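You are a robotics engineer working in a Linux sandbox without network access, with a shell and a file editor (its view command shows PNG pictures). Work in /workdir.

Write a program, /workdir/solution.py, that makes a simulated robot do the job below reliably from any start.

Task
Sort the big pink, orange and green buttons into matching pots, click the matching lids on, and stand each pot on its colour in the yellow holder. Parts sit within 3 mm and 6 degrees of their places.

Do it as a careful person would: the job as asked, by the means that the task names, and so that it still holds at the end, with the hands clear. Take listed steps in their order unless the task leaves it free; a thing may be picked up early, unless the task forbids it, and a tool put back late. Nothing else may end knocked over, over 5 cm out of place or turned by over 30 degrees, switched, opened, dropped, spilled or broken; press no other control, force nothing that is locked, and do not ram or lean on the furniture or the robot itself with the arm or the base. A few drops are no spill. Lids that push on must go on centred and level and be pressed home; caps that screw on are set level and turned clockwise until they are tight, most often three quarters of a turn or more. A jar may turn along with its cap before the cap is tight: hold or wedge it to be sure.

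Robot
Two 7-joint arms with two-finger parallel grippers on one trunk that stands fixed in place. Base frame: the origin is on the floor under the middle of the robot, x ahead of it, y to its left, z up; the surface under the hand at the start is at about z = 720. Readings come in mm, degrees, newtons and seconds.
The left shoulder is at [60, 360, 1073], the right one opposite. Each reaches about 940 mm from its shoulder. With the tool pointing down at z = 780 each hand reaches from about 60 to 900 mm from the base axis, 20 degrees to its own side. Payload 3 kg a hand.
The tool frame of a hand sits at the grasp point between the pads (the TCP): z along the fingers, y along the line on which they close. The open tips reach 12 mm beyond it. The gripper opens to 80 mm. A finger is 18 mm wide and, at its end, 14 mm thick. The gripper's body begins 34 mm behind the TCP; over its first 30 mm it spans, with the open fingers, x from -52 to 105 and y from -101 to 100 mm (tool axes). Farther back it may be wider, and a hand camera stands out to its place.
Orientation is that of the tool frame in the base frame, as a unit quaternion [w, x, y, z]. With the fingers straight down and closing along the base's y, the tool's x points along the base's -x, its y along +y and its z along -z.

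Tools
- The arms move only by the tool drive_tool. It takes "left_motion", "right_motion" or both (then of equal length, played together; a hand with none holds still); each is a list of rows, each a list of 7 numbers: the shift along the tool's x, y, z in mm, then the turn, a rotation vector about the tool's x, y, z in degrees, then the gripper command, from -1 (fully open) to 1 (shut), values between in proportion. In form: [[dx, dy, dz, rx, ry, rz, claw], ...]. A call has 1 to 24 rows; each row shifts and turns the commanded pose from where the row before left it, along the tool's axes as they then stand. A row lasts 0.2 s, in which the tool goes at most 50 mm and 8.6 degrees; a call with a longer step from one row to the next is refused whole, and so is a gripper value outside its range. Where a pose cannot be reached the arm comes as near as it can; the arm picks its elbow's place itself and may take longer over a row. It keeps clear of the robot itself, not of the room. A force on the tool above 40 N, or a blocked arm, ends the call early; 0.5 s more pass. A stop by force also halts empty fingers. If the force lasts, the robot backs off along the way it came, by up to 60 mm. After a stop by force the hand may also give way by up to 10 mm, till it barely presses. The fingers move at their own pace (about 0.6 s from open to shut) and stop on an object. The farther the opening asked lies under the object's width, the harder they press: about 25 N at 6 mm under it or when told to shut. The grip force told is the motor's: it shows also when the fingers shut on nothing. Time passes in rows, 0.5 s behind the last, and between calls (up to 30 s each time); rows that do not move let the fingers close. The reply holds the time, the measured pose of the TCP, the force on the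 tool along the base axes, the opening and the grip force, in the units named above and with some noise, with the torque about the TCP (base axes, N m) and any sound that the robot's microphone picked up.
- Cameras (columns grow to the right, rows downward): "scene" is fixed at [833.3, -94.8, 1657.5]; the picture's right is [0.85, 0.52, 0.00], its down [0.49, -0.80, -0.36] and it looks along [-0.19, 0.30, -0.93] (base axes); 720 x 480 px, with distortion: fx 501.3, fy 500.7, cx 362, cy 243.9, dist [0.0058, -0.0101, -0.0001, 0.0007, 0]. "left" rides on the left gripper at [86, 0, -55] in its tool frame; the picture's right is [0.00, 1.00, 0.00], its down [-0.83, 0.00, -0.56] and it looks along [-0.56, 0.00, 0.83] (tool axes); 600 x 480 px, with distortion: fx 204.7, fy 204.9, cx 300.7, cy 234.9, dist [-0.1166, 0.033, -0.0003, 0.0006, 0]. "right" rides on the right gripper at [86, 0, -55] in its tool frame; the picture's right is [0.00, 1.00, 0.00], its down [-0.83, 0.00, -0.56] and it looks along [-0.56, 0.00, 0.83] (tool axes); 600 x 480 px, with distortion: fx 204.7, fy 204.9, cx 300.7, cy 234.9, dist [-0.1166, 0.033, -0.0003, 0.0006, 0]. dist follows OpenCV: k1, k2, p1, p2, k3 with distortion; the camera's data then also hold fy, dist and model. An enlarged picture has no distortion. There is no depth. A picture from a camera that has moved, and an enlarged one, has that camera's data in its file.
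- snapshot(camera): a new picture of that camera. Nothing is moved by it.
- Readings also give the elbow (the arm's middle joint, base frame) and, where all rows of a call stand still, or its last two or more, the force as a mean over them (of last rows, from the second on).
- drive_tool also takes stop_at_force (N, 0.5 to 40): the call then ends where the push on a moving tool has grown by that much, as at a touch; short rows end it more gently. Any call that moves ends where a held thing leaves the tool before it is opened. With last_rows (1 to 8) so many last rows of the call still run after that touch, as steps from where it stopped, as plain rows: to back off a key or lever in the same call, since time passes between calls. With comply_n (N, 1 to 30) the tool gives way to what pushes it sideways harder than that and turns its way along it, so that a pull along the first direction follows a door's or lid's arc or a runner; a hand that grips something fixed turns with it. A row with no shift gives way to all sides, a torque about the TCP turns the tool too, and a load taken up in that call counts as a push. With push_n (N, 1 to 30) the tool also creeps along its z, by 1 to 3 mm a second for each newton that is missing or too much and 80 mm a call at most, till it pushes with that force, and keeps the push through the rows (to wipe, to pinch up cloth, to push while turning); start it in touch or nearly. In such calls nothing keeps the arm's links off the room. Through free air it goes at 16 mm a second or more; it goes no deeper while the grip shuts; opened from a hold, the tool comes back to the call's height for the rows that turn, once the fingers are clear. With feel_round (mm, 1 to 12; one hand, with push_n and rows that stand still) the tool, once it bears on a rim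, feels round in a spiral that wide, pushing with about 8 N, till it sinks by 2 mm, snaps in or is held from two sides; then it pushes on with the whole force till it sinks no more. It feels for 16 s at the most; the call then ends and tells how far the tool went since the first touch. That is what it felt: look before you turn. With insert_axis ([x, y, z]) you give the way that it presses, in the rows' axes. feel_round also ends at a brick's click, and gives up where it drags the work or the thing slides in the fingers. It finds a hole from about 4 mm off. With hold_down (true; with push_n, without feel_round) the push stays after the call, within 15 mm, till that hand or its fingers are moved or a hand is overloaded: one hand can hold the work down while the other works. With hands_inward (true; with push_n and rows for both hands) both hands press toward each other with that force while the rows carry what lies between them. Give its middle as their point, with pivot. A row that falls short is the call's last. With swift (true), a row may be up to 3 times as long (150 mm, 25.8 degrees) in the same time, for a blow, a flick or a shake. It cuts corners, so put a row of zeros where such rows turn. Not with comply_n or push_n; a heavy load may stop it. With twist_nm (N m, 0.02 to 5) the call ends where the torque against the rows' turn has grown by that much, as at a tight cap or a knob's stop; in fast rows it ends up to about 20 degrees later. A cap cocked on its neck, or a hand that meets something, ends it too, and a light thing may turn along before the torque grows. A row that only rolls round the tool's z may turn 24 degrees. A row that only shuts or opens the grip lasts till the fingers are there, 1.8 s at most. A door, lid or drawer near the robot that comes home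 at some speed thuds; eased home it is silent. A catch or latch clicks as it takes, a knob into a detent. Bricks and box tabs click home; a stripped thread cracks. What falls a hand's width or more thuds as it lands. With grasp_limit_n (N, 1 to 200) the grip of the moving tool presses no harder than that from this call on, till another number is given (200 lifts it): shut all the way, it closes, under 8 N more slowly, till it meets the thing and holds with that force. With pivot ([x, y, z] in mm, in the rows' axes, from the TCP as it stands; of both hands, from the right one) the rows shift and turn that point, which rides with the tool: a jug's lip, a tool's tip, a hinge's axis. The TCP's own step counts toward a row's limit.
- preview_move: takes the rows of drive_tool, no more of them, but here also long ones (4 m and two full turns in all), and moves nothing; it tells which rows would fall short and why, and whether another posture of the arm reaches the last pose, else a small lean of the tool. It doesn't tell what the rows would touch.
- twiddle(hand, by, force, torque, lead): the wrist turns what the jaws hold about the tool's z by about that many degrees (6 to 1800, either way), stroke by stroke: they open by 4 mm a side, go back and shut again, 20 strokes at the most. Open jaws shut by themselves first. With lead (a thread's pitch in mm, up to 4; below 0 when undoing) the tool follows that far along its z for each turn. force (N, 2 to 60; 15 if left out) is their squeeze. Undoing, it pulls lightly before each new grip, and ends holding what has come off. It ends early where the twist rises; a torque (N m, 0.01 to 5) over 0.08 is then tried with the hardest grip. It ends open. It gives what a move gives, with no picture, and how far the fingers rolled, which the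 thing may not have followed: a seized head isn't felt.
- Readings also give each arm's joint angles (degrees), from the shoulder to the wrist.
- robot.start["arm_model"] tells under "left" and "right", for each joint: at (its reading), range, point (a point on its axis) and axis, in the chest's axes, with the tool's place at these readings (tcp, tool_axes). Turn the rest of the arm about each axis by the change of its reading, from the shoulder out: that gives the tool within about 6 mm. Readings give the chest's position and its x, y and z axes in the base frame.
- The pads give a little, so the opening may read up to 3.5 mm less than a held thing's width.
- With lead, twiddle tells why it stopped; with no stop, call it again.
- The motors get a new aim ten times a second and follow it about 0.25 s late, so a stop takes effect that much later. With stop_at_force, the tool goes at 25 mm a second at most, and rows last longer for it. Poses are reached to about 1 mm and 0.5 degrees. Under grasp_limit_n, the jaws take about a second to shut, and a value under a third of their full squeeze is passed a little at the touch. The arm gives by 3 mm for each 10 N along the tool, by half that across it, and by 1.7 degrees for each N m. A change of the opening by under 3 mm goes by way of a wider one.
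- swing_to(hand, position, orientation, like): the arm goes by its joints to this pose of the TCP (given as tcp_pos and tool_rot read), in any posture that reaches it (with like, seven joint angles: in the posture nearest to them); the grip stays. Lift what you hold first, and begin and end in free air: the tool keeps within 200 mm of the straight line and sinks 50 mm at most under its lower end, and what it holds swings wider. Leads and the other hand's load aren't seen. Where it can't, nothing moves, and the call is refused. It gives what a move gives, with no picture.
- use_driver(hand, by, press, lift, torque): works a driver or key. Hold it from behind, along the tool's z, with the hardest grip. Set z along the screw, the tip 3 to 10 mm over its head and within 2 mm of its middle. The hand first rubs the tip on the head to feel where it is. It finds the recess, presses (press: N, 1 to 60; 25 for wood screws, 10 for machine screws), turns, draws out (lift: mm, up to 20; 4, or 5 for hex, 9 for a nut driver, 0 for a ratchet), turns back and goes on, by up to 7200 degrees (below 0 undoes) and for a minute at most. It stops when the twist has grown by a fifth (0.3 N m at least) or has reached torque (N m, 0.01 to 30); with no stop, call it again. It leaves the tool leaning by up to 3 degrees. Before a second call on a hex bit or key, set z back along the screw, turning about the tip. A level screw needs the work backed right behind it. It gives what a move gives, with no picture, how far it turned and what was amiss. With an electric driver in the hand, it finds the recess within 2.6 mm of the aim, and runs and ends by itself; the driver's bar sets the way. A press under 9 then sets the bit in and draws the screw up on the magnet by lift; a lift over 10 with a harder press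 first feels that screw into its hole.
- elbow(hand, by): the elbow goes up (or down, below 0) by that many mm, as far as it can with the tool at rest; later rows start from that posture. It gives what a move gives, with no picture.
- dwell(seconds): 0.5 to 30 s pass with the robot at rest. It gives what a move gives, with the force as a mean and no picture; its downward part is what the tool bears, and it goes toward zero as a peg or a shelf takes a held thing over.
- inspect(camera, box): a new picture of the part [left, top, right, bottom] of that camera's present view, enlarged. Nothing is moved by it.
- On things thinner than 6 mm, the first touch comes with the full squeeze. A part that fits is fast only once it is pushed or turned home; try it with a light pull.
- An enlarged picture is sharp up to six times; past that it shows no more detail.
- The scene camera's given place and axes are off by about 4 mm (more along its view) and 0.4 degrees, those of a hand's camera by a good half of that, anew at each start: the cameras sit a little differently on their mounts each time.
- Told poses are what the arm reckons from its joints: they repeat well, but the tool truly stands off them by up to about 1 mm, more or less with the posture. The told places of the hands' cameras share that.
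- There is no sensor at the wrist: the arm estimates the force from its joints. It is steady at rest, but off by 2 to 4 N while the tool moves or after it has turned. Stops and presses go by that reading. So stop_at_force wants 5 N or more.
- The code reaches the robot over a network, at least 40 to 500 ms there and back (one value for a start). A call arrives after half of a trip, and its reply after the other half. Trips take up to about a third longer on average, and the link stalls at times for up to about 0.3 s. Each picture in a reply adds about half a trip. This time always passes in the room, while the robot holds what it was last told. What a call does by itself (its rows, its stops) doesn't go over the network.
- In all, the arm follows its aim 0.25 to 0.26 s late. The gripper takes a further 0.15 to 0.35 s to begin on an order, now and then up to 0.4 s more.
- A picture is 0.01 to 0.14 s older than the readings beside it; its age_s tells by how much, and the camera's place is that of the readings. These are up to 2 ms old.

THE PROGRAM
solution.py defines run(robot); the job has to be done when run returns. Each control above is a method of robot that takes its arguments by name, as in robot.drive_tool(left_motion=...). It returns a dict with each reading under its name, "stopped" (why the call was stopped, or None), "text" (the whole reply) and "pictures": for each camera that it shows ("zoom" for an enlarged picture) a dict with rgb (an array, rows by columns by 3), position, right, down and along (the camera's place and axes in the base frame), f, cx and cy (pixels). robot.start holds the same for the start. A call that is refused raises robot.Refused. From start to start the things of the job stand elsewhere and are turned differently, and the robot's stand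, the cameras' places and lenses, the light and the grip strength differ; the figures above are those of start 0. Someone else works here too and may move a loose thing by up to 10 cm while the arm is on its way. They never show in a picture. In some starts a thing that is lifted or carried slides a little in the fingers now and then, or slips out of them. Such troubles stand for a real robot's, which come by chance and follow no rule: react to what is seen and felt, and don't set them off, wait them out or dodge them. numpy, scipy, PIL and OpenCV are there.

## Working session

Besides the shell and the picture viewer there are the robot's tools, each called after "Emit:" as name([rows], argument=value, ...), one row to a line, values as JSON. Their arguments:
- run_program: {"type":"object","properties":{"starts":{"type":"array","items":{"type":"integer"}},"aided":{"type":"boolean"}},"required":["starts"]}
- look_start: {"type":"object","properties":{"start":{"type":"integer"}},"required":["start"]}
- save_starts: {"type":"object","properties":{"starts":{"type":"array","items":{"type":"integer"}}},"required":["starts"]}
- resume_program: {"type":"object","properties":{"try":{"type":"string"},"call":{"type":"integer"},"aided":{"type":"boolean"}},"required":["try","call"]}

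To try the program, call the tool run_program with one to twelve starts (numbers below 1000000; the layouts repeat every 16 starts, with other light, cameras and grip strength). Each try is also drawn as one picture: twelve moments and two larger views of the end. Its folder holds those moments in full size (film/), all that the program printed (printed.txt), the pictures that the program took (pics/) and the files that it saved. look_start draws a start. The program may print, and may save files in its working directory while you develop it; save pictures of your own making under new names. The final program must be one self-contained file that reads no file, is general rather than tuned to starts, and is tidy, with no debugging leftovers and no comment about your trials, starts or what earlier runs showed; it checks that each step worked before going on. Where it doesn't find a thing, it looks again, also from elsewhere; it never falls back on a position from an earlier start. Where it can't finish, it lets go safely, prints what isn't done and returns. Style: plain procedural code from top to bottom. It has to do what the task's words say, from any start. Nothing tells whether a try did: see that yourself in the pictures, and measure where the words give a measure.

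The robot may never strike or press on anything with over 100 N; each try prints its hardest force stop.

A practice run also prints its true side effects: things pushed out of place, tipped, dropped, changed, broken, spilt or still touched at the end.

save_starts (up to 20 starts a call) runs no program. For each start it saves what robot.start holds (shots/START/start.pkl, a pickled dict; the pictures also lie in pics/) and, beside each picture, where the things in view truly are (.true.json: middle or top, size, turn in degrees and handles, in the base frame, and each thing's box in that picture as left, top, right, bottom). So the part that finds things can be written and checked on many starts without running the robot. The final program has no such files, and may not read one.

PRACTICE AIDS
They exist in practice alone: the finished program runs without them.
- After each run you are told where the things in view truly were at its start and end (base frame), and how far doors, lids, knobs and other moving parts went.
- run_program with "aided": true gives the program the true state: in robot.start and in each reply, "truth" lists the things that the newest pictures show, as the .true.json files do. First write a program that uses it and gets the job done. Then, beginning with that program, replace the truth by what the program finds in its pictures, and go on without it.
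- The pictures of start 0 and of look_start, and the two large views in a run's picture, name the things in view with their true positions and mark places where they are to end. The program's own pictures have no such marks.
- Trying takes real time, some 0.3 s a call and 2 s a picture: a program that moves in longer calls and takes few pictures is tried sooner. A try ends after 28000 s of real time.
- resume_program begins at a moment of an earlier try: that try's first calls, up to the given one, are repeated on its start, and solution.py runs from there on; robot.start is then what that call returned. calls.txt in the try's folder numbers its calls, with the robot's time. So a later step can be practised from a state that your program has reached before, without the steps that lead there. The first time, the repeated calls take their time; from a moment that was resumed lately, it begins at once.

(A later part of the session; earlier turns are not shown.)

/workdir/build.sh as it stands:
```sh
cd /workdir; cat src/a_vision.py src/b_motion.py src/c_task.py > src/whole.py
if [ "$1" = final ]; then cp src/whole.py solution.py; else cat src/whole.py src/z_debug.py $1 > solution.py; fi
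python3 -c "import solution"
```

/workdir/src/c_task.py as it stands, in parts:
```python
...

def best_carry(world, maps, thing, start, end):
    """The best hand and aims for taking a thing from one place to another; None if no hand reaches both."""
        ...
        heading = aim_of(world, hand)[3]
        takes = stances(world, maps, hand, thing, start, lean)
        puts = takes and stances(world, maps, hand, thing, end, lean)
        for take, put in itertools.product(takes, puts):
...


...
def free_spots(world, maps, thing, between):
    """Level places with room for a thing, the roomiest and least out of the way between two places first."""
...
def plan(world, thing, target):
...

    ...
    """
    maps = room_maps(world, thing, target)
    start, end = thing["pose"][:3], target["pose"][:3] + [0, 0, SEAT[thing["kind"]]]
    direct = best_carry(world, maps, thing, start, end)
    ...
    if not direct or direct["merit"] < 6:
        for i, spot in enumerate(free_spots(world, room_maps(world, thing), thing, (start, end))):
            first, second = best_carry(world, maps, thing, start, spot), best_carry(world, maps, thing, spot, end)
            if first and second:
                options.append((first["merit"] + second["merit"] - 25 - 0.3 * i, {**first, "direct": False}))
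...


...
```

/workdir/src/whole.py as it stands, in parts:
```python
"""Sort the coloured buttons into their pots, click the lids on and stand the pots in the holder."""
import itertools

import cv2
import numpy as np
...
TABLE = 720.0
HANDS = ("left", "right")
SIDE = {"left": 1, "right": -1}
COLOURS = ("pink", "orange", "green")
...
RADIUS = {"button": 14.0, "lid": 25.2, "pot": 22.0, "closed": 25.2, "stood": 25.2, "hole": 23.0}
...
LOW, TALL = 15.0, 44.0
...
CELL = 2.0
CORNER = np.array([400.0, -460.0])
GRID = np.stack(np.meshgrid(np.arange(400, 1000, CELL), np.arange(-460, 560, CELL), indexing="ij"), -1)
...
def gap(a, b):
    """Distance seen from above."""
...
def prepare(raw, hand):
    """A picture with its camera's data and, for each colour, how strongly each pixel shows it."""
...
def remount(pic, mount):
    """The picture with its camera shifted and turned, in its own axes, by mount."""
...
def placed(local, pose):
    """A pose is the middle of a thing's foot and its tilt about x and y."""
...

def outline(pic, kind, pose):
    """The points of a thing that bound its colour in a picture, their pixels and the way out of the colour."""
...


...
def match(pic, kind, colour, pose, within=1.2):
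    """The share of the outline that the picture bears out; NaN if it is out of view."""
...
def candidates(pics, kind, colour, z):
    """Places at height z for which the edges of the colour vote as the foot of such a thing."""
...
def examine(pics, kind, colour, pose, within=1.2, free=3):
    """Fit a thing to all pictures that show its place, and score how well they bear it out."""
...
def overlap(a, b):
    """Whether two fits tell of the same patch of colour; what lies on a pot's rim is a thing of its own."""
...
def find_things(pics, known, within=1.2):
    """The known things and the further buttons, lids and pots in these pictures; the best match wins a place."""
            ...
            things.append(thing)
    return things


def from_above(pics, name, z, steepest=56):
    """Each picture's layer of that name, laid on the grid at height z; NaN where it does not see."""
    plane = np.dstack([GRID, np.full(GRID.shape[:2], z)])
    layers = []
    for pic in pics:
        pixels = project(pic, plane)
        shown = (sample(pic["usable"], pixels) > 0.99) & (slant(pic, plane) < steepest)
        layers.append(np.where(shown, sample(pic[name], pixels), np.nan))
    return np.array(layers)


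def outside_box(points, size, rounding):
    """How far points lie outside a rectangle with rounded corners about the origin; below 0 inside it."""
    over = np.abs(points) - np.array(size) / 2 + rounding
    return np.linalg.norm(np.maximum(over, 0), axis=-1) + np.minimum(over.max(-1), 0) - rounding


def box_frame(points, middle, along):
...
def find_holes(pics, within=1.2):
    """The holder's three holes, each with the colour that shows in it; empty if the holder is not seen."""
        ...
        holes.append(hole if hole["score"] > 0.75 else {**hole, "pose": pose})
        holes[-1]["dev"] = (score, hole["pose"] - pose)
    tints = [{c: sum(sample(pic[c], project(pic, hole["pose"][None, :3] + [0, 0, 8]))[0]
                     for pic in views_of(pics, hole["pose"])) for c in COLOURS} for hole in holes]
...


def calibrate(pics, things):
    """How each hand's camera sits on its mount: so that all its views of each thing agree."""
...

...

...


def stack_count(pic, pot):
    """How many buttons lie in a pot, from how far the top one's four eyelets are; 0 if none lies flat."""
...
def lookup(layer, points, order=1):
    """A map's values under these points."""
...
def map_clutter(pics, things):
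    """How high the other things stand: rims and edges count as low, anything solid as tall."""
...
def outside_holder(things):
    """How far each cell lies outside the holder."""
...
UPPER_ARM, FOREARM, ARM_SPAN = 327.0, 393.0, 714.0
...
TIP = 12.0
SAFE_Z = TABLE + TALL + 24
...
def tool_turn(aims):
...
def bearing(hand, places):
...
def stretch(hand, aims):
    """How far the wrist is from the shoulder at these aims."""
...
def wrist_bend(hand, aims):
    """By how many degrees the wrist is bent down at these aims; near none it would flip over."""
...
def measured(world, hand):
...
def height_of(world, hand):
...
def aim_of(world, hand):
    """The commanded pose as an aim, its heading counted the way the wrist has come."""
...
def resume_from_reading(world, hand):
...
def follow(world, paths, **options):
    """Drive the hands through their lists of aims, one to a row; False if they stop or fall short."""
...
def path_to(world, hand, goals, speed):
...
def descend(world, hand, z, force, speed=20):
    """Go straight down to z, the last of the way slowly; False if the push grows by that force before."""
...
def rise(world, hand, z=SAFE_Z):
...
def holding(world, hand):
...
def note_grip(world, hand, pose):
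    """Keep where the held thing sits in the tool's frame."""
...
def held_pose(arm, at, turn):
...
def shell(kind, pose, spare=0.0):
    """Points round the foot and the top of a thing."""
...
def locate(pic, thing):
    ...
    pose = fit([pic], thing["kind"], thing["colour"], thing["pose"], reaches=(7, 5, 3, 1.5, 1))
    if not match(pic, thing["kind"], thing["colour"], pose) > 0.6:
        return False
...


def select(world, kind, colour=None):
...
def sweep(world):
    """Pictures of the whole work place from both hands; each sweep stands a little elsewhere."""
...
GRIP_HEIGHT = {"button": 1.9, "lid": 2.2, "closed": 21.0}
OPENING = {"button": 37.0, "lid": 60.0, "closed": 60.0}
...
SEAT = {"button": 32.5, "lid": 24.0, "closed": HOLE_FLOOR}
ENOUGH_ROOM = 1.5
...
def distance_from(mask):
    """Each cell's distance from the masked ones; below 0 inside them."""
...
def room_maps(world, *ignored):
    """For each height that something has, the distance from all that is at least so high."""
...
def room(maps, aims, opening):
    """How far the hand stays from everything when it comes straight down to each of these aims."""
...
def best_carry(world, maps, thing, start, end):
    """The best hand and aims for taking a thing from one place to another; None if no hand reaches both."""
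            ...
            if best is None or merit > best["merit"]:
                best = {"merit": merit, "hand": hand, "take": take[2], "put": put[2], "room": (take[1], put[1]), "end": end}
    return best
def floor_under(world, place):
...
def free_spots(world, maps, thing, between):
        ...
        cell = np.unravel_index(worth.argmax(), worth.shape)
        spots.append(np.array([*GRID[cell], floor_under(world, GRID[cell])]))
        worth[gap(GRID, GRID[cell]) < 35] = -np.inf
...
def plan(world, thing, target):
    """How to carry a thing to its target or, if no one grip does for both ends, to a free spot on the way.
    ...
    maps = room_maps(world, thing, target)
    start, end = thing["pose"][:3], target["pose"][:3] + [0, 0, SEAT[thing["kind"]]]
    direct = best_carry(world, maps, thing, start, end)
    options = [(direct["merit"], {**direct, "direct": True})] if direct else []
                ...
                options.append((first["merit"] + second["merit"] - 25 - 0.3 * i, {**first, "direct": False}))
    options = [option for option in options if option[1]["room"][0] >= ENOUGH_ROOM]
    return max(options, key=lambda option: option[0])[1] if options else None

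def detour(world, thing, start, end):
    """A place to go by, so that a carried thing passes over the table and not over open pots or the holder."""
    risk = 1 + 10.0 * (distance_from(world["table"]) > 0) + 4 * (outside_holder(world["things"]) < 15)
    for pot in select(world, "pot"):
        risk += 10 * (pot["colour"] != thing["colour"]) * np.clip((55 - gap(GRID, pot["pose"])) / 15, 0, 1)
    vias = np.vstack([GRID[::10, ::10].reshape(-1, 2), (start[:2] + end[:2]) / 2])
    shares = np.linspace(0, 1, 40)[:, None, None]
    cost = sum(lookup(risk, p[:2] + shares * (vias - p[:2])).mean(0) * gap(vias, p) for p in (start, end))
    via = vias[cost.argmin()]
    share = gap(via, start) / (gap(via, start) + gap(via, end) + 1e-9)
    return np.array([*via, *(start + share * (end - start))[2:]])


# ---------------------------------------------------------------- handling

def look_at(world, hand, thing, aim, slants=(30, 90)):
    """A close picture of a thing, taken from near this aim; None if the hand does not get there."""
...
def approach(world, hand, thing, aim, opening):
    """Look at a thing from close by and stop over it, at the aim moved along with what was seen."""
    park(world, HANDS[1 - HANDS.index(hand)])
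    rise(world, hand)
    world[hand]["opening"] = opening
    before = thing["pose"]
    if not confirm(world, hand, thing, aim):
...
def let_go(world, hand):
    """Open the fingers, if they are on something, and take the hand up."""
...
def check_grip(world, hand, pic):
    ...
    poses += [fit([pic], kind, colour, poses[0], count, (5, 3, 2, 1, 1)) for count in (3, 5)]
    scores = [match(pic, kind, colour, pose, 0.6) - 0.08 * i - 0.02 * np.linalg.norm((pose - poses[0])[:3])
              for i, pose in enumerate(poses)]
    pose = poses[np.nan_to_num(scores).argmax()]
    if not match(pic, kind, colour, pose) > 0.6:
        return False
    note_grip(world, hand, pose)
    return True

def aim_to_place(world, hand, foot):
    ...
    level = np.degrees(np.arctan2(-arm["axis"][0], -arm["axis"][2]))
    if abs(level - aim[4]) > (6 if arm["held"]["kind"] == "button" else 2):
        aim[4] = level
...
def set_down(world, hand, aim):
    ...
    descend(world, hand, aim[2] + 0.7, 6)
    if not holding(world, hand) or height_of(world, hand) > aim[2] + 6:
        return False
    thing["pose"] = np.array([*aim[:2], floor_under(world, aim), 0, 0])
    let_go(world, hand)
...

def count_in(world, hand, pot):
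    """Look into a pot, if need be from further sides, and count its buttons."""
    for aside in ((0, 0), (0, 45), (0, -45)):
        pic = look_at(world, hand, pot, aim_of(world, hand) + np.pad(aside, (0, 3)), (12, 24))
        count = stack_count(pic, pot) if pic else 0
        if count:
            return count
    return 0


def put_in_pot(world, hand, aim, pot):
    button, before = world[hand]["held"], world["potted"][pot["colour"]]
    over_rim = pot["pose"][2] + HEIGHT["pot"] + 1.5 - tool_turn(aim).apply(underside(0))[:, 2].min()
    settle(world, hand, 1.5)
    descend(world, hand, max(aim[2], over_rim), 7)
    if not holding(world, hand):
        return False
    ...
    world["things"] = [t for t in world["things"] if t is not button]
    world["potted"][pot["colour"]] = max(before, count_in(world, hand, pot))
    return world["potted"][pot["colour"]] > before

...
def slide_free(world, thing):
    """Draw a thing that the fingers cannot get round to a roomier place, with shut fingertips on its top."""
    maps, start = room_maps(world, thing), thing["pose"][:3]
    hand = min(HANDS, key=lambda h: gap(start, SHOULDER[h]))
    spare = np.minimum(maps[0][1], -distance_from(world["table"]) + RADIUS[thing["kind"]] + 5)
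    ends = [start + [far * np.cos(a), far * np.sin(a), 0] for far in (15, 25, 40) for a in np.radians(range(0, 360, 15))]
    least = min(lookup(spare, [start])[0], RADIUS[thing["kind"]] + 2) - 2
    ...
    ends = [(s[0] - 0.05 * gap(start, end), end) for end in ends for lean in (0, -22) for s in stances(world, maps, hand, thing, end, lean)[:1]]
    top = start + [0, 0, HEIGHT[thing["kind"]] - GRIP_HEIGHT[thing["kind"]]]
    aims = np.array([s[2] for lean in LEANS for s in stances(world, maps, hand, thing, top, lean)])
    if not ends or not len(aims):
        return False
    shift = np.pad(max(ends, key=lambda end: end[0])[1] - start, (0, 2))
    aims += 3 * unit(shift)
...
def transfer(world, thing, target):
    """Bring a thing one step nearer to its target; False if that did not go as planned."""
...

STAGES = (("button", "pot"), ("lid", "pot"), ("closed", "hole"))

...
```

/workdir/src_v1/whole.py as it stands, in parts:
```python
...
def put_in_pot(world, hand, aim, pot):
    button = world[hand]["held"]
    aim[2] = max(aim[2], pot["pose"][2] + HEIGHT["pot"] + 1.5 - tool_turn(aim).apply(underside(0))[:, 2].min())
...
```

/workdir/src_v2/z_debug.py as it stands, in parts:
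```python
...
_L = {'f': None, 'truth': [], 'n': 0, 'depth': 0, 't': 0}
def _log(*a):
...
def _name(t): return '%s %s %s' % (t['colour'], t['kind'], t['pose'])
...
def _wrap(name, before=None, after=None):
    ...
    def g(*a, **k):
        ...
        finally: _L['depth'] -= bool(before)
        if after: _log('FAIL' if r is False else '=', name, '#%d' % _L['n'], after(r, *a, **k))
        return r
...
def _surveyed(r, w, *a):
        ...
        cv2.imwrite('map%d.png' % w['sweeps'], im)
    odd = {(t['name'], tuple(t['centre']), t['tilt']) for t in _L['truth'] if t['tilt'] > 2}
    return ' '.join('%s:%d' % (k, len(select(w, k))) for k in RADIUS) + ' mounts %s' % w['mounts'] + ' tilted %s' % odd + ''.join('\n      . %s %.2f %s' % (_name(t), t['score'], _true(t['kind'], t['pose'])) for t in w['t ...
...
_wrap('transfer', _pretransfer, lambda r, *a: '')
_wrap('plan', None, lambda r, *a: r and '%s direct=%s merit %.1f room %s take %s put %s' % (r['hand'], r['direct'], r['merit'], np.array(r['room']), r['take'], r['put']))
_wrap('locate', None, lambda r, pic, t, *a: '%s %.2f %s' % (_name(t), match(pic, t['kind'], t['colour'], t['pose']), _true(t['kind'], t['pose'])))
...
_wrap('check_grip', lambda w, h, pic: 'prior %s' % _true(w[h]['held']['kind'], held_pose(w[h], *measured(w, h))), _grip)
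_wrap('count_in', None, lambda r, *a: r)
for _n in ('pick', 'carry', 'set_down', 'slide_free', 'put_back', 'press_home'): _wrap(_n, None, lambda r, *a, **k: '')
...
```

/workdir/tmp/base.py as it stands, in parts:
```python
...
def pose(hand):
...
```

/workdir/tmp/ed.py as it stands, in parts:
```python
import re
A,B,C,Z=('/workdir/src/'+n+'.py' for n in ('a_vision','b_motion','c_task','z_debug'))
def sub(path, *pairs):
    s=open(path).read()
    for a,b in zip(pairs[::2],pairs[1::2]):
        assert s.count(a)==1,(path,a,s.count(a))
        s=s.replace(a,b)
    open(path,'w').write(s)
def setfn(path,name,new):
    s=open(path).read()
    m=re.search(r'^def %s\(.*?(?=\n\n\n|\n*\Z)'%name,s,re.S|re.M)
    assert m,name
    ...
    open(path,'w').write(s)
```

```bash
cd /workdir/tmp && python3 - <<'E'
from ed import *
sub(A,'        holes[-1]["dev"] = (score, hole["pose"] - pose)\n','')
sub(A,'''    return things


def from_above''','''    return things


def with_tilt(pics, thing):
    """The thing as lying aslant, if that fits clearly better."""
    if thing["score"] > 0.9 or thing["kind"] in ("pot", "stood"):
        return thing
    aslant = examine(pics, thing["kind"], thing["colour"], thing["pose"], free=5)
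    return aslant if aslant["score"] > thing["score"] + 0.08 and tilt(aslant["pose"]) > 6 else thing


def find_astray(pics, known, kind, colour):
    """Seek a thing on top of others; a list of the best match, or an empty one."""
    found = [examine(pics, kind, colour, pose) for z in (0, 11, 22, 33) for pose in candidates(pics, kind, colour, TABLE + z)]
    found = [with_tilt(pics, thing) for thing in found if thing["score"] > 0.2 and not any(overlap(thing, t) for t in known)]
    found = [thing for thing in found if thing["score"] > 0.55 and not any(overlap(thing, t) for t in known)]
    return sorted(found, key=lambda thing: -thing["score"])[:1]


def from_above''','''def outline(pic''','''def tilt(pose):
    return np.hypot(*pose[3:])


def outline(pic''')
setfn(B,'survey','''
def missing(world):
    """The kind and colour of what should be there but is not seen."""
    lost = []
    for colour in COLOURS:
        count = {kind: len(select(world, kind, colour)) for kind in RADIUS}
        if count["button"] + world["potted"][colour] < world["buttons"][colour]:
            lost.append(("button", colour))
        if count["pot"] > count["lid"]:
            lost.append(("lid", colour))
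        if not count["pot"] + count["closed"] + count["stood"]:
            lost.append(("pot" if count["lid"] else "closed", colour))
    return lost


def survey(world):
    """Find everything anew; False if the holder is not seen."""
    pics, earlier = sweep(world), select(world, "hole")
    if not earlier:
        mounts = calibrate(pics, find_things(pics, [], 3) + find_holes(pics, 3))
        pics = [remount(pic, mounts[pic["hand"]]) for pic in pics]
        world["mounts"] = {hand: world["mounts"][hand] + mounts[hand] for hand in HANDS}
    holes = find_holes(pics)
    if not holes:
        return False
    if earlier:
        way = int(np.sign((holes[2]["pose"] - holes[0]["pose"]) @ (earlier[2]["pose"] - earlier[0]["pose"]))) or 1
        holes = [{**hole, "colour": before["colour"]} for hole, before in zip(holes[::way], earlier)]
    things = [with_tilt(pics, thing) for thing in find_things(pics, find_stood(pics, holes))]
    world["things"] = things
    for kind, colour in missing(world):
        things += find_astray(pics, things, kind, colour)
    things += holes
    world["clutter"], world["tray"] = map_clutter(pics, things)
    world["places"] += [thing["pose"][:2] for thing in things]
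    hull = cv2.convexHull(np.rint((np.array(world["places"]) - CORNER) / CELL).astype(np.int32)[:, ::-1].copy())
    world["table"] = cv2.fillConvexPoly(np.zeros(GRID.shape[:2], np.uint8), hull, 1)
    return True
''')
sub(A,'''def calibrate(''','''def find_stood(pics, holes):
    """The pots that stand in the hole of their colour."""
    pots = [examine(pics, "stood", hole["colour"], hole["pose"]) for hole in holes]
    return [pot for pot, hole in zip(pots, holes) if pot["score"] > 0.6 and np.linalg.norm(pot["pose"] - hole["pose"]) < 6]


def calibrate(''')
setfn(B,'move','''
def move(world, hand, *goals, speed=200):
    """Go through these aims in straight lines and come to rest; False if the last is not reached."""
    path = path_to(world, hand, goals, speed)
    return follow(world, {hand: path + path[-1:]}) and gap(path[-1], goals[-1]) < 1.5
''')
setfn(B,'park','''
def wound_up(world, hand):
    joints = world["reply"][hand + "_joint angles"]
    return abs(joints[2]) > 85 or abs(joints[4]) > 110


def park(world, hand):
    """Take a hand out of the way; an arm that has wound itself up gets its first posture back."""
    aim, place = aim_of(world, hand), np.array([600, 520 * SIDE[hand], TABLE + 200])
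    arrived = gap(aim, place) < 20
    if not arrived:
        rise(world, hand, SAFE_Z + 30)
        arrived = move(world, hand, np.array([*place, aim[3] - bearing(hand, aim) + bearing(hand, place), 0]))
    if not arrived or wound_up(world, hand):
        x, y, z, w = tool_turn([*place, 0, 0]).as_quat()
        try:
            world["reply"] = world["robot"].swing_to(hand=hand, position=place.tolist(), orientation=[w, x, y, z],
                                                     like=list(world["robot"].start[hand + "_joint angles"]))
        except world["robot"].Refused:
            return
        resume_from_reading(world, hand)
''')
sub(B,'thing["colour"], pose) > 0.6:','thing["colour"], pose) > 0.5:')

setfn(C,'stances','''
def stances(world, maps, hand, thing, pose, lean):
    """The aims within reach for holding a thing in this pose: (merit, room, aim) each."""
    height = np.array([0, 0, GRIP_HEIGHT[thing["kind"]]])
    at = placed(height * 1.3, pose) - 0.3 * height + [0, 0, TIP * np.cos(np.radians(lean)) + 9 * abs(np.sin(np.radians(lean)))]
    aims = np.array([[*at, bearing(hand, at) + twist * SIDE[hand], lean] for twist in range(-192, 97, 6)])
    aims = aims[(stretch(hand, aims) < ARM_SPAN) & (wrist_bend(hand, aims) > 9)]
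    if not len(aims):
        return []
    rooms = room(maps, aims, OPENING[thing["kind"]])
    merits = np.minimum(rooms, 8) + 0.1 * np.minimum(rooms, 20) - 30 * (rooms < ENOUGH_ROOM)
    merits -= 0.12 * abs(lean) + 0.25 * np.maximum(stretch(hand, aims) - ARM_SPAN + 16, 0)
    # What lies aslant is best taken across its level diameter.
    merits -= np.abs(pose[3] * np.cos(np.radians(aims[:, 3])) + pose[4] * np.sin(np.radians(aims[:, 3])))
    for failed in world[hand]["failed"]:
        merits -= 4 * (gap(aims, failed) < 15) * (np.abs(aims[:, 3] - failed[3]) < 25)
    return sorted(zip(merits, rooms, aims), key=lambda stance: -stance[0])
''')
sub(C,', "room": (take[1], put[1]), "end": end}',', "room": take[1]}',
 'spots.append(np.array([*GRID[cell], floor_under(world, GRID[cell])]))','spots.append(np.array([*GRID[cell], floor_under(world, GRID[cell]), 0, 0]))',
 'start, end = thing["pose"][:3], target["pose"][:3] + [0, 0, SEAT[thing["kind"]]]\n    direct = best_carry(world, maps, thing, start, end)',
 'start, end = thing["pose"], target["pose"] + [0, 0, SEAT[thing["kind"]], 0, 0]\n    direct = None if tilt(start) else best_carry(world, maps, thing, start, end)',
 'option[1]["room"][0] >=','option[1]["room"] >=',
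 '''    park(world, HANDS[1 - HANDS.index(hand)])
''','''    park(world, HANDS[1 - HANDS.index(hand)])
    if wound_up(world, hand):
        park(world, hand)
''',
 '- 0.08 * i - 0.02 * np.linalg.norm((pose - poses[0])[:3])\n','- 0.08 * i - 0.01 * np.linalg.norm((pose - poses[0]) * [2, 2, 2, 1, 1])\n',
 '    if not match(pic, kind, colour, pose) > 0.6:\n        return False\n    note_grip(world, hand, pose)\n    return True','    if not match(pic, kind, colour, pose) > 0.6:\n        return False\n    note_grip(world, hand, pose)\n    return tilt(pose) < 15',
 'if abs(level - aim[4]) > (6 if arm["held"]["kind"] == "button" else 2):','if abs(level - aim[4]) > 2 and arm["held"]["kind"] != "button":',
 '''    if not holding(world, hand) or height_of(world, hand) > aim[2] + 6:
        return False
''','''    lowest = shell(thing["kind"], held_pose(world[hand], *measured(world, hand)))[:, 2].min()
    if not holding(world, hand) or lowest > floor_under(world, aim) + 7:
        return False
''',
 '''    descend(world, hand, max(aim[2], over_rim), 7)
    if not holding(world, hand):''','''    descend(world, hand, max(aim[2], over_rim), 7)
    if not holding(world, hand) or height_of(world, hand) > max(aim[2], over_rim) + 3:''',
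 'maps, start = room_maps(world, thing), thing["pose"][:3]','maps, start = room_maps(world, thing), thing["pose"] * [1, 1, 1, 0, 0]',
 'far * np.sin(a), 0] for far','far * np.sin(a), 0, 0, 0] for far',
 '- GRIP_HEIGHT[thing["kind"]]]\n    aims','- GRIP_HEIGHT[thing["kind"]], 0, 0]\n    aims',
 'shift = np.pad(max(ends, key=lambda end: end[0])[1] - start, (0, 2))','shift = max(ends, key=lambda end: end[0])[1] - start')
setfn(C,'detour','''
def detour(world, thing, start, end):
    """A place to go by, so that a carried thing passes over the bare table rather than over pots and rims."""
    risk = 1 + 10.0 * (distance_from(world["table"]) > 0) + 6 * (outside_holder(world["things"]) < RADIUS[thing["kind"]])
    risk += 2 * (room_maps(world, thing)[0][1] < RADIUS[thing["kind"]])
    for pot in select(world, "pot"):
        risk += 10 * (pot["colour"] != thing["colour"]) * np.clip((55 - gap(GRID, pot["pose"])) / 15, 0, 1)
    vias = np.vstack([GRID[::10, ::10].reshape(-1, 2), (start[:2] + end[:2]) / 2])
    shares = np.linspace(0, 1, 40)[:, None, None]
    cost = sum(lookup(risk, p[:2] + shares * (vias - p[:2])).mean(0) * gap(vias, p) for p in (start, end))
    via = vias[cost.argmin()]
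    share = gap(via, start) / (gap(via, start) + gap(via, end) + 1e-9)
    return np.array([*via, *(start + share * (end - start))[2:]])
''')
s=open(C).read()
s=s[:s.index('STAGES = ')]+'''STAGES = {"button": "pot", "lid": "pot", "closed": "hole"}
NAMES = {"button": "button", "lid": "lid", "pot": "pot", "closed": "pot"}
ROUNDS, TRIES, SEARCHES = 30, 8, 3


def begin(robot):
    world = {"robot": robot, "reply": robot.start, "heard": "", "sweeps": 0, "things": [], "places": [],
             "buttons": Counter(), "potted": Counter(), "failures": Counter(), "searches": Counter(),
             "clicked": set(), "mounts": {hand: np.zeros(6) for hand in HANDS}}
    for hand in HANDS:
        at, turn = measured(world, hand)
        pic = prepare(robot.start["pictures"][hand], hand)
        lens = {"eye": turn.inv().apply(pic["eye"] - at), "axes": turn.inv().apply(pic["axes"]), "focal": pic["focal"],
                "centre": pic["centre"], "dist": pic["dist"], "size": np.array(pic["usable"].shape[::-1])}
        world[hand] = {"at": at, "turn": turn, "opening": 60.0, "held": None, "failed": [], "lens": lens}
    return world


def recount(world, pot):
    """Look into a pot again, with the hand that does so best."""
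    maps, over = room_maps(world), pot["pose"] + [0, 0, TALL + 10, 0, 0]
    route = best_carry(world, maps, {"kind": "button"}, over, over)
    if route and approach(world, route["hand"], pot, route["take"], OPENING["button"]):
        count_in(world, route["hand"], pot)


def take_stock(world):
    """What is missing and not yet given up; a button may have fallen into its pot."""
    for kind, colour in missing(world):
        for pot in select(world, "pot", colour) if kind == "button" else []:
            recount(world, pot)
    for colour in COLOURS:
        world["buttons"][colour] = max(world["buttons"][colour], world["potted"][colour] + len(select(world, "button", colour)))
    world["searches"] = Counter({lost: world["searches"][lost] + 1 for lost in missing(world)})
    return [lost for lost, searches in world["searches"].items() if searches < SEARCHES]


def jobs_of(world, kind):
    """The things of this kind with their targets: the least tried, then the nearest first."""
    jobs = [(thing, target) for thing in select(world, kind) for target in select(world, STAGES[kind], thing["colour"])
            if world["failures"][kind, thing["colour"]] < TRIES]
    return sorted(jobs, key=lambda job: (world["failures"][kind, job[0]["colour"]] // 2, gap(job[0]["pose"], job[1]["pose"])))


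def work_off(world, kind):
    """Bring the things of this kind to their targets, till something does not go as planned."""
    for _ in range(3 * len(select(world, kind))):
        jobs = jobs_of(world, kind)
        if not jobs:
            return
        if not transfer(world, *jobs[0]):
            world["failures"][kind, jobs[0][0]["colour"]] += 1
            return


def do_job(world):
    """Look over the table and work at the first step that is not done, till none is left or none can be done."""
    for _ in range(ROUNDS):
        if not survey(world):
            continue
        sought = take_stock(world)
        kind = next((kind for kind in STAGES if select(world, kind) or kind in dict(sought)), None)
        if kind and jobs_of(world, kind):
            work_off(world, kind)
        elif not sought:
            return


def report(world):
    undone = ["%s button is not in its pot" % thing["colour"] for thing in select(world, "button")]
    undone += ["%s lid is not on its pot" % thing["colour"] for thing in select(world, "lid")]
    undone += ["%s pot is not in the holder" % colour for colour in COLOURS if not select(world, "stood", colour)]
    undone += ["%s %s was not found" % (colour, NAMES[kind]) for kind, colour in missing(world)]
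    print("Not done: " + "; ".join(undone) if undone else "Done: all pots are filled, closed and in the holder.")


def run(robot):
    world = begin(robot)
    try:
        do_job(world)
    except robot.Refused as refusal:
        print("A move was refused:", refusal)
    for hand in HANDS:
        resume_from_reading(world, hand)
        if holding(world, hand):
            descend(world, hand, TABLE + TIP + 2, 6)
        let_go(world, hand)
        park(world, hand)
    report(world)
'''
open(C,'w').write(s)
sub(A,'import itertools\n','import itertools\nfrom collections import Counter\n')
setfn(C,'count_in','''
def count_in(world, hand, pot):
    """Look into a pot, if need be from further sides, and count its buttons; True if they have become more."""
    aim, before = aim_of(world, hand), world["potted"][pot["colour"]]
    for aside in ((0, 0), (0, 45), (0, -45)):
        pic = look_at(world, hand, pot, aim + np.pad(aside, (0, 3)), (12, 24))
        count = stack_count(pic, pot) if pic else 0
        if count > before:
            world["potted"][pot["colour"]] = count
            return True
    return False
''')
sub(C,'button, before = world[hand]["held"], world["potted"][pot["colour"]]','button = world[hand]["held"]',
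'''    world["potted"][pot["colour"]] = max(before, count_in(world, hand, pot))
    return world["potted"][pot["colour"]] > before''','    return count_in(world, hand, pot)')
sub(Z,"np.array(r['room'])","round(r['room'], 1)","_wrap('count_in', None, lambda r, *a: r)","_wrap('stack_count', None, lambda r, *a: r)\n_wrap('take_stock', None, lambda r, w: '%s %s %s' % (r and 'FAIL %s' % r, dict(w['buttons']), dict(w['potted'])))\n_wrap('find_astray', None, lambda r, p, k, *a: 'FAIL? %s %s' % (a, [(_name(t), t['score']) for t in r]))","'FAIL' if r is False else","'FAIL' if r is False or r is np.False_ else",
"odd = {(t['name'], tuple(t['centre']), t['tilt']) for t in _L['truth'] if t['tilt'] > 2}","odd = {(t['name'][-3:], tuple(map(int, t['centre'])), t['tilt']) for t in _L['truth'] if 2 < t['tilt'] < (178 if 'coat' in t['name'] else 181)}")
E
cat > /workdir/src/y_drop.py <<'E'

# ---- development only: let things fall while they are carried
_DROP = {'button': 0.25, 'lid': 0.4, 'closed': 0.4}
_rng = [None]
_carry, _drive = carry, drive
def carry(world, hand, aim, target):
    if _rng[0] is None: _rng[0] = np.random.default_rng(int(world['robot'].start['pictures']['left']['rgb'].sum()))
    kind = world[hand]['held']['kind']
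    _L['drop'] = _rng[0].random() < _DROP[kind] and _L.get(kind, 0) < 2
    try: return _carry(world, hand, aim, target)
    finally: _L['drop'] = False
def drive(world, steps, **options):
    hand = list(steps)[0]
    if _L.get('drop') and height_of(world, hand) > SAFE_Z - 5 and len(steps[hand]) > 2:
        _L['drop'] = False
        kind = world[hand]['held']['kind']; _L[kind] = _L.get(kind, 0) + 1
        k = _rng[0].integers(0, len(steps[hand]) - 2)
        rows = [[*map(float, s), 1.0 if i < k else 1 - OPENING[kind] / 40] for i, s in enumerate(steps[hand][:k + 5])]
        _log('FAIL inject', _name(world[hand]['held']), k, len(steps[hand]))
        world['robot'].drive_tool(**{hand + '_motion': rows})
        _drive(world, {hand: [np.zeros(6)]})
        return False
    return _drive(world, steps, **options)
E
cd /workdir && sh build.sh src/y_drop.py && python3 -m pyflakes src/whole.py 2>&1 | head; cat > tmp/t10.py <<'E'
import sys,glob,time,pickle,numpy as np
sys.path[:0]=['/workdir/tmp','/workdir/src']
import whole as V, sv
from collections import Counter
np.set_printoptions(precision=1,suppress=True,linewidth=250)
def world_at(d,n):
    ws=sorted(glob.glob(d+'/world*.pkl'),key=lambda f:int(f.split('world')[-1][:-4]))
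    ws=[f for f in ws if int(f.split('world')[-1][:-4])<n] or ws[:1]
    w=pickle.load(open(ws[-1],'rb'))
    for k in ('buttons','failures','searches'): w.setdefault(k,Counter())
    w['buttons']=Counter(dict.fromkeys(V.COLOURS,3))
    return w
def redo(d,n):
    w=world_at(d,n); pics=sv.load(d,n); V.sweep=lambda w: pics
    t=time.time(); V.survey(w); print(d,n,'%.0fs'%(time.time()-t),V.missing(w),dict(w['potted']))
    return w,pics
if __name__=='__main__':
    w,pics=redo(sys.argv[1],int(sys.argv[2]))
    for t in w['things']:
        tg=V.select(w,V.STAGES.get(t['kind']),t['colour'])
        print(t['colour'],t['kind'],t['pose'],'%.2f'%t['score'],tg and V.plan(w,t,tg[0]))
E
python3 tmp/t10.py runs/010_start11 179; python3 tmp/t10.py runs/010_start9 492
```

```text
python3.13: No module named pyflakes
runs/010_start11 179 7s [] {'pink': 3, 'orange': 2, 'green': 1}
orange lid [746.6 -42.4 719.9   0.    0. ] 1.00 {'merit': np.float64(19.51775613293833), 'hand': 'right', 'take': array([746.6, -42.4, 734.1, 108.8,   0. ]), 'put': array([ 789.2, -126.7,  758.5,  107.7,    0. ]), 'room': np.float64(18.869176864624023), 'direct': True}
pink lid [ 629.9 -236.1  719.1    0.     0. ] 0.99 {'merit': np.float64(19.843517030937), 'hand': 'right', 'take': array([ 629.9, -236.1,  733.3,  150.3,    0. ]), 'put': array([ 801.9, -200.2,  758.2,  144.2,    0. ]), 'room': np.float64(20.046512603759766), 'direct': True}
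green lid [ 648.  -104.5  719.9    0.     0. ] 0.99 {'merit': np.float64(19.413108663482316), 'hand': 'right', 'take': array([ 648. , -104.5,  734.1,  131.5,    0. ]), 'put': array([ 724.3, -213.5,  758.1,  132.4,    0. ]), 'room': np.float64(29.21485137939453), 'direct': True}
orange pot [ 789.2 -126.7  720.3    0.     0. ] 0.88 []
pink pot [ 801.9 -200.2  720.     0.     0. ] 0.85 []
green pot [ 724.3 -213.5  719.9    0.     0. ] 0.82 []
green button [824.7 278.3 720.    0.    0. ] 0.99 {'merit': np.float64(6.324965949084498), 'hand': 'left', 'take': array([ 824.7,  278.3,  736.9, -138.1,  -36. ]), 'put': array([ 724.3, -213.5,  769.3, -226.8,  -36. ]), 'room': np.float64(37.54059600830078), 'direct': True}
orange button [683.6 322.  720.1   0.    0. ] 0.98 {'merit': np.float64(7.604101309217867), 'hand': 'left', 'take': array([ 683.6,  322. ,  737. , -117.5,  -36. ]), 'put': array([ 789.2, -126.7,  769.6, -213.7,  -36. ]), 'room': np.float64(50.0), 'direct': True}
green button [ 711.8 -199.6  750.7    0.     0. ] 0.87 {'merit': np.float64(19.979169568985387), 'hand': 'right', 'take': array([ 711.8, -199.6,  764.6,  175.8,    0. ]), 'put': array([ 724.3, -213.5,  766.3,  174.4,    0. ]), 'room': np.float64(50.0), 'direct': True}
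green hole [841.5 -42.1 720.    0.    0. ] 1.00 []
orange hole [841.7  25.7 720.    0.    0. ] 0.99 []
pink hole [841.8  93.4 720.    0.    0. ] 1.00 []
runs/010_start9 492 5s [] {'pink': 3, 'orange': 3, 'green': 3}
green stood [790.2  57.6 719.9   0.    0. ] 1.00 []
orange closed [ 825.9 -139.3  720.     0.     0. ] 0.81 {'merit': np.float64(17.559411004141054), 'hand': 'right', 'take': array([ 825.9, -139.3,  754.1,   52.1,    8. ]), 'put': array([722. , -20. , 754.1,  51.2,   8. ]), 'room': np.float64(30.91377830505371), 'direct': False}
pink closed [798.  155.2 741.1   0.    0. ] 0.80 {'merit': np.float64(19.963070869815223), 'hand': 'left', 'take': array([ 798. ,  155.2,  774.1, -177.5,    0. ]), 'put': array([ 790. ,  194. ,  758. , -174.8,    0. ]), 'room': np.float64(50.0), 'direct': True}
green hole [790.  58. 720.   0.   0.] 0.35 []
orange hole [790. 126. 720.   0.   0.] 0.69 []
pink hole [790. 194. 720.   0.   0.] 0.71 []
```

```bash
cd /workdir/tmp && python3 - <<'E'
from ed import *
sub(C,'''def best_carry(world, maps, thing, start, end):''','''def best_carry(world, thing, start, end, start_maps, end_maps):''',
'takes = stances(world, maps,','takes = stances(world, start_maps,','takes and stances(world, maps,','takes and stances(world, end_maps,',
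'    maps = room_maps(world, thing, target)\n','    maps, target_maps = room_maps(world, thing), room_maps(world, thing, target)\n',
'else best_carry(world, maps, thing, start, end)','else best_carry(world, thing, start, end, maps, target_maps)',
'free_spots(world, room_maps(world, thing), thing, (start, end))','free_spots(world, maps, thing, (start, end))',
'            first, second = best_carry(world, maps, thing, start, spot), best_carry(world, maps, thing, spot, end)\n','            first = best_carry(world, thing, start, spot, maps, maps)\n            second = best_carry(world, thing, spot, end, maps, target_maps)\n',
'best_carry(world, maps, {"kind": "button"}, over, over)','best_carry(world, {"kind": "button"}, over, over, maps, maps)')
E
cd /workdir && sh build.sh src/y_drop.py && python3 tmp/t10.py runs/010_start9 492 | cut -c1-150
```

```text
runs/010_start9 492 6s [] {'pink': 3, 'orange': 3, 'green': 3}
green stood [790.2  57.6 719.9   0.    0. ] 1.00 []
orange closed [ 825.9 -139.3  720.     0.     0. ] 0.81 {'merit': np.float64(17.559411004141054), 'hand': 'right', 'take': array([ 825.9, -139.3,  754
pink closed [798.  155.2 741.1   0.    0. ] 0.80 {'merit': np.float64(19.963070869815223), 'hand': 'left', 'take': array([ 798. ,  155.2,  774.1, -177
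green hole [790.  58. 720.   0.   0.] 0.35 []
orange hole [790. 126. 720.   0.   0.] 0.69 []
pink hole [790. 194. 720.   0.   0.] 0.71 []
```

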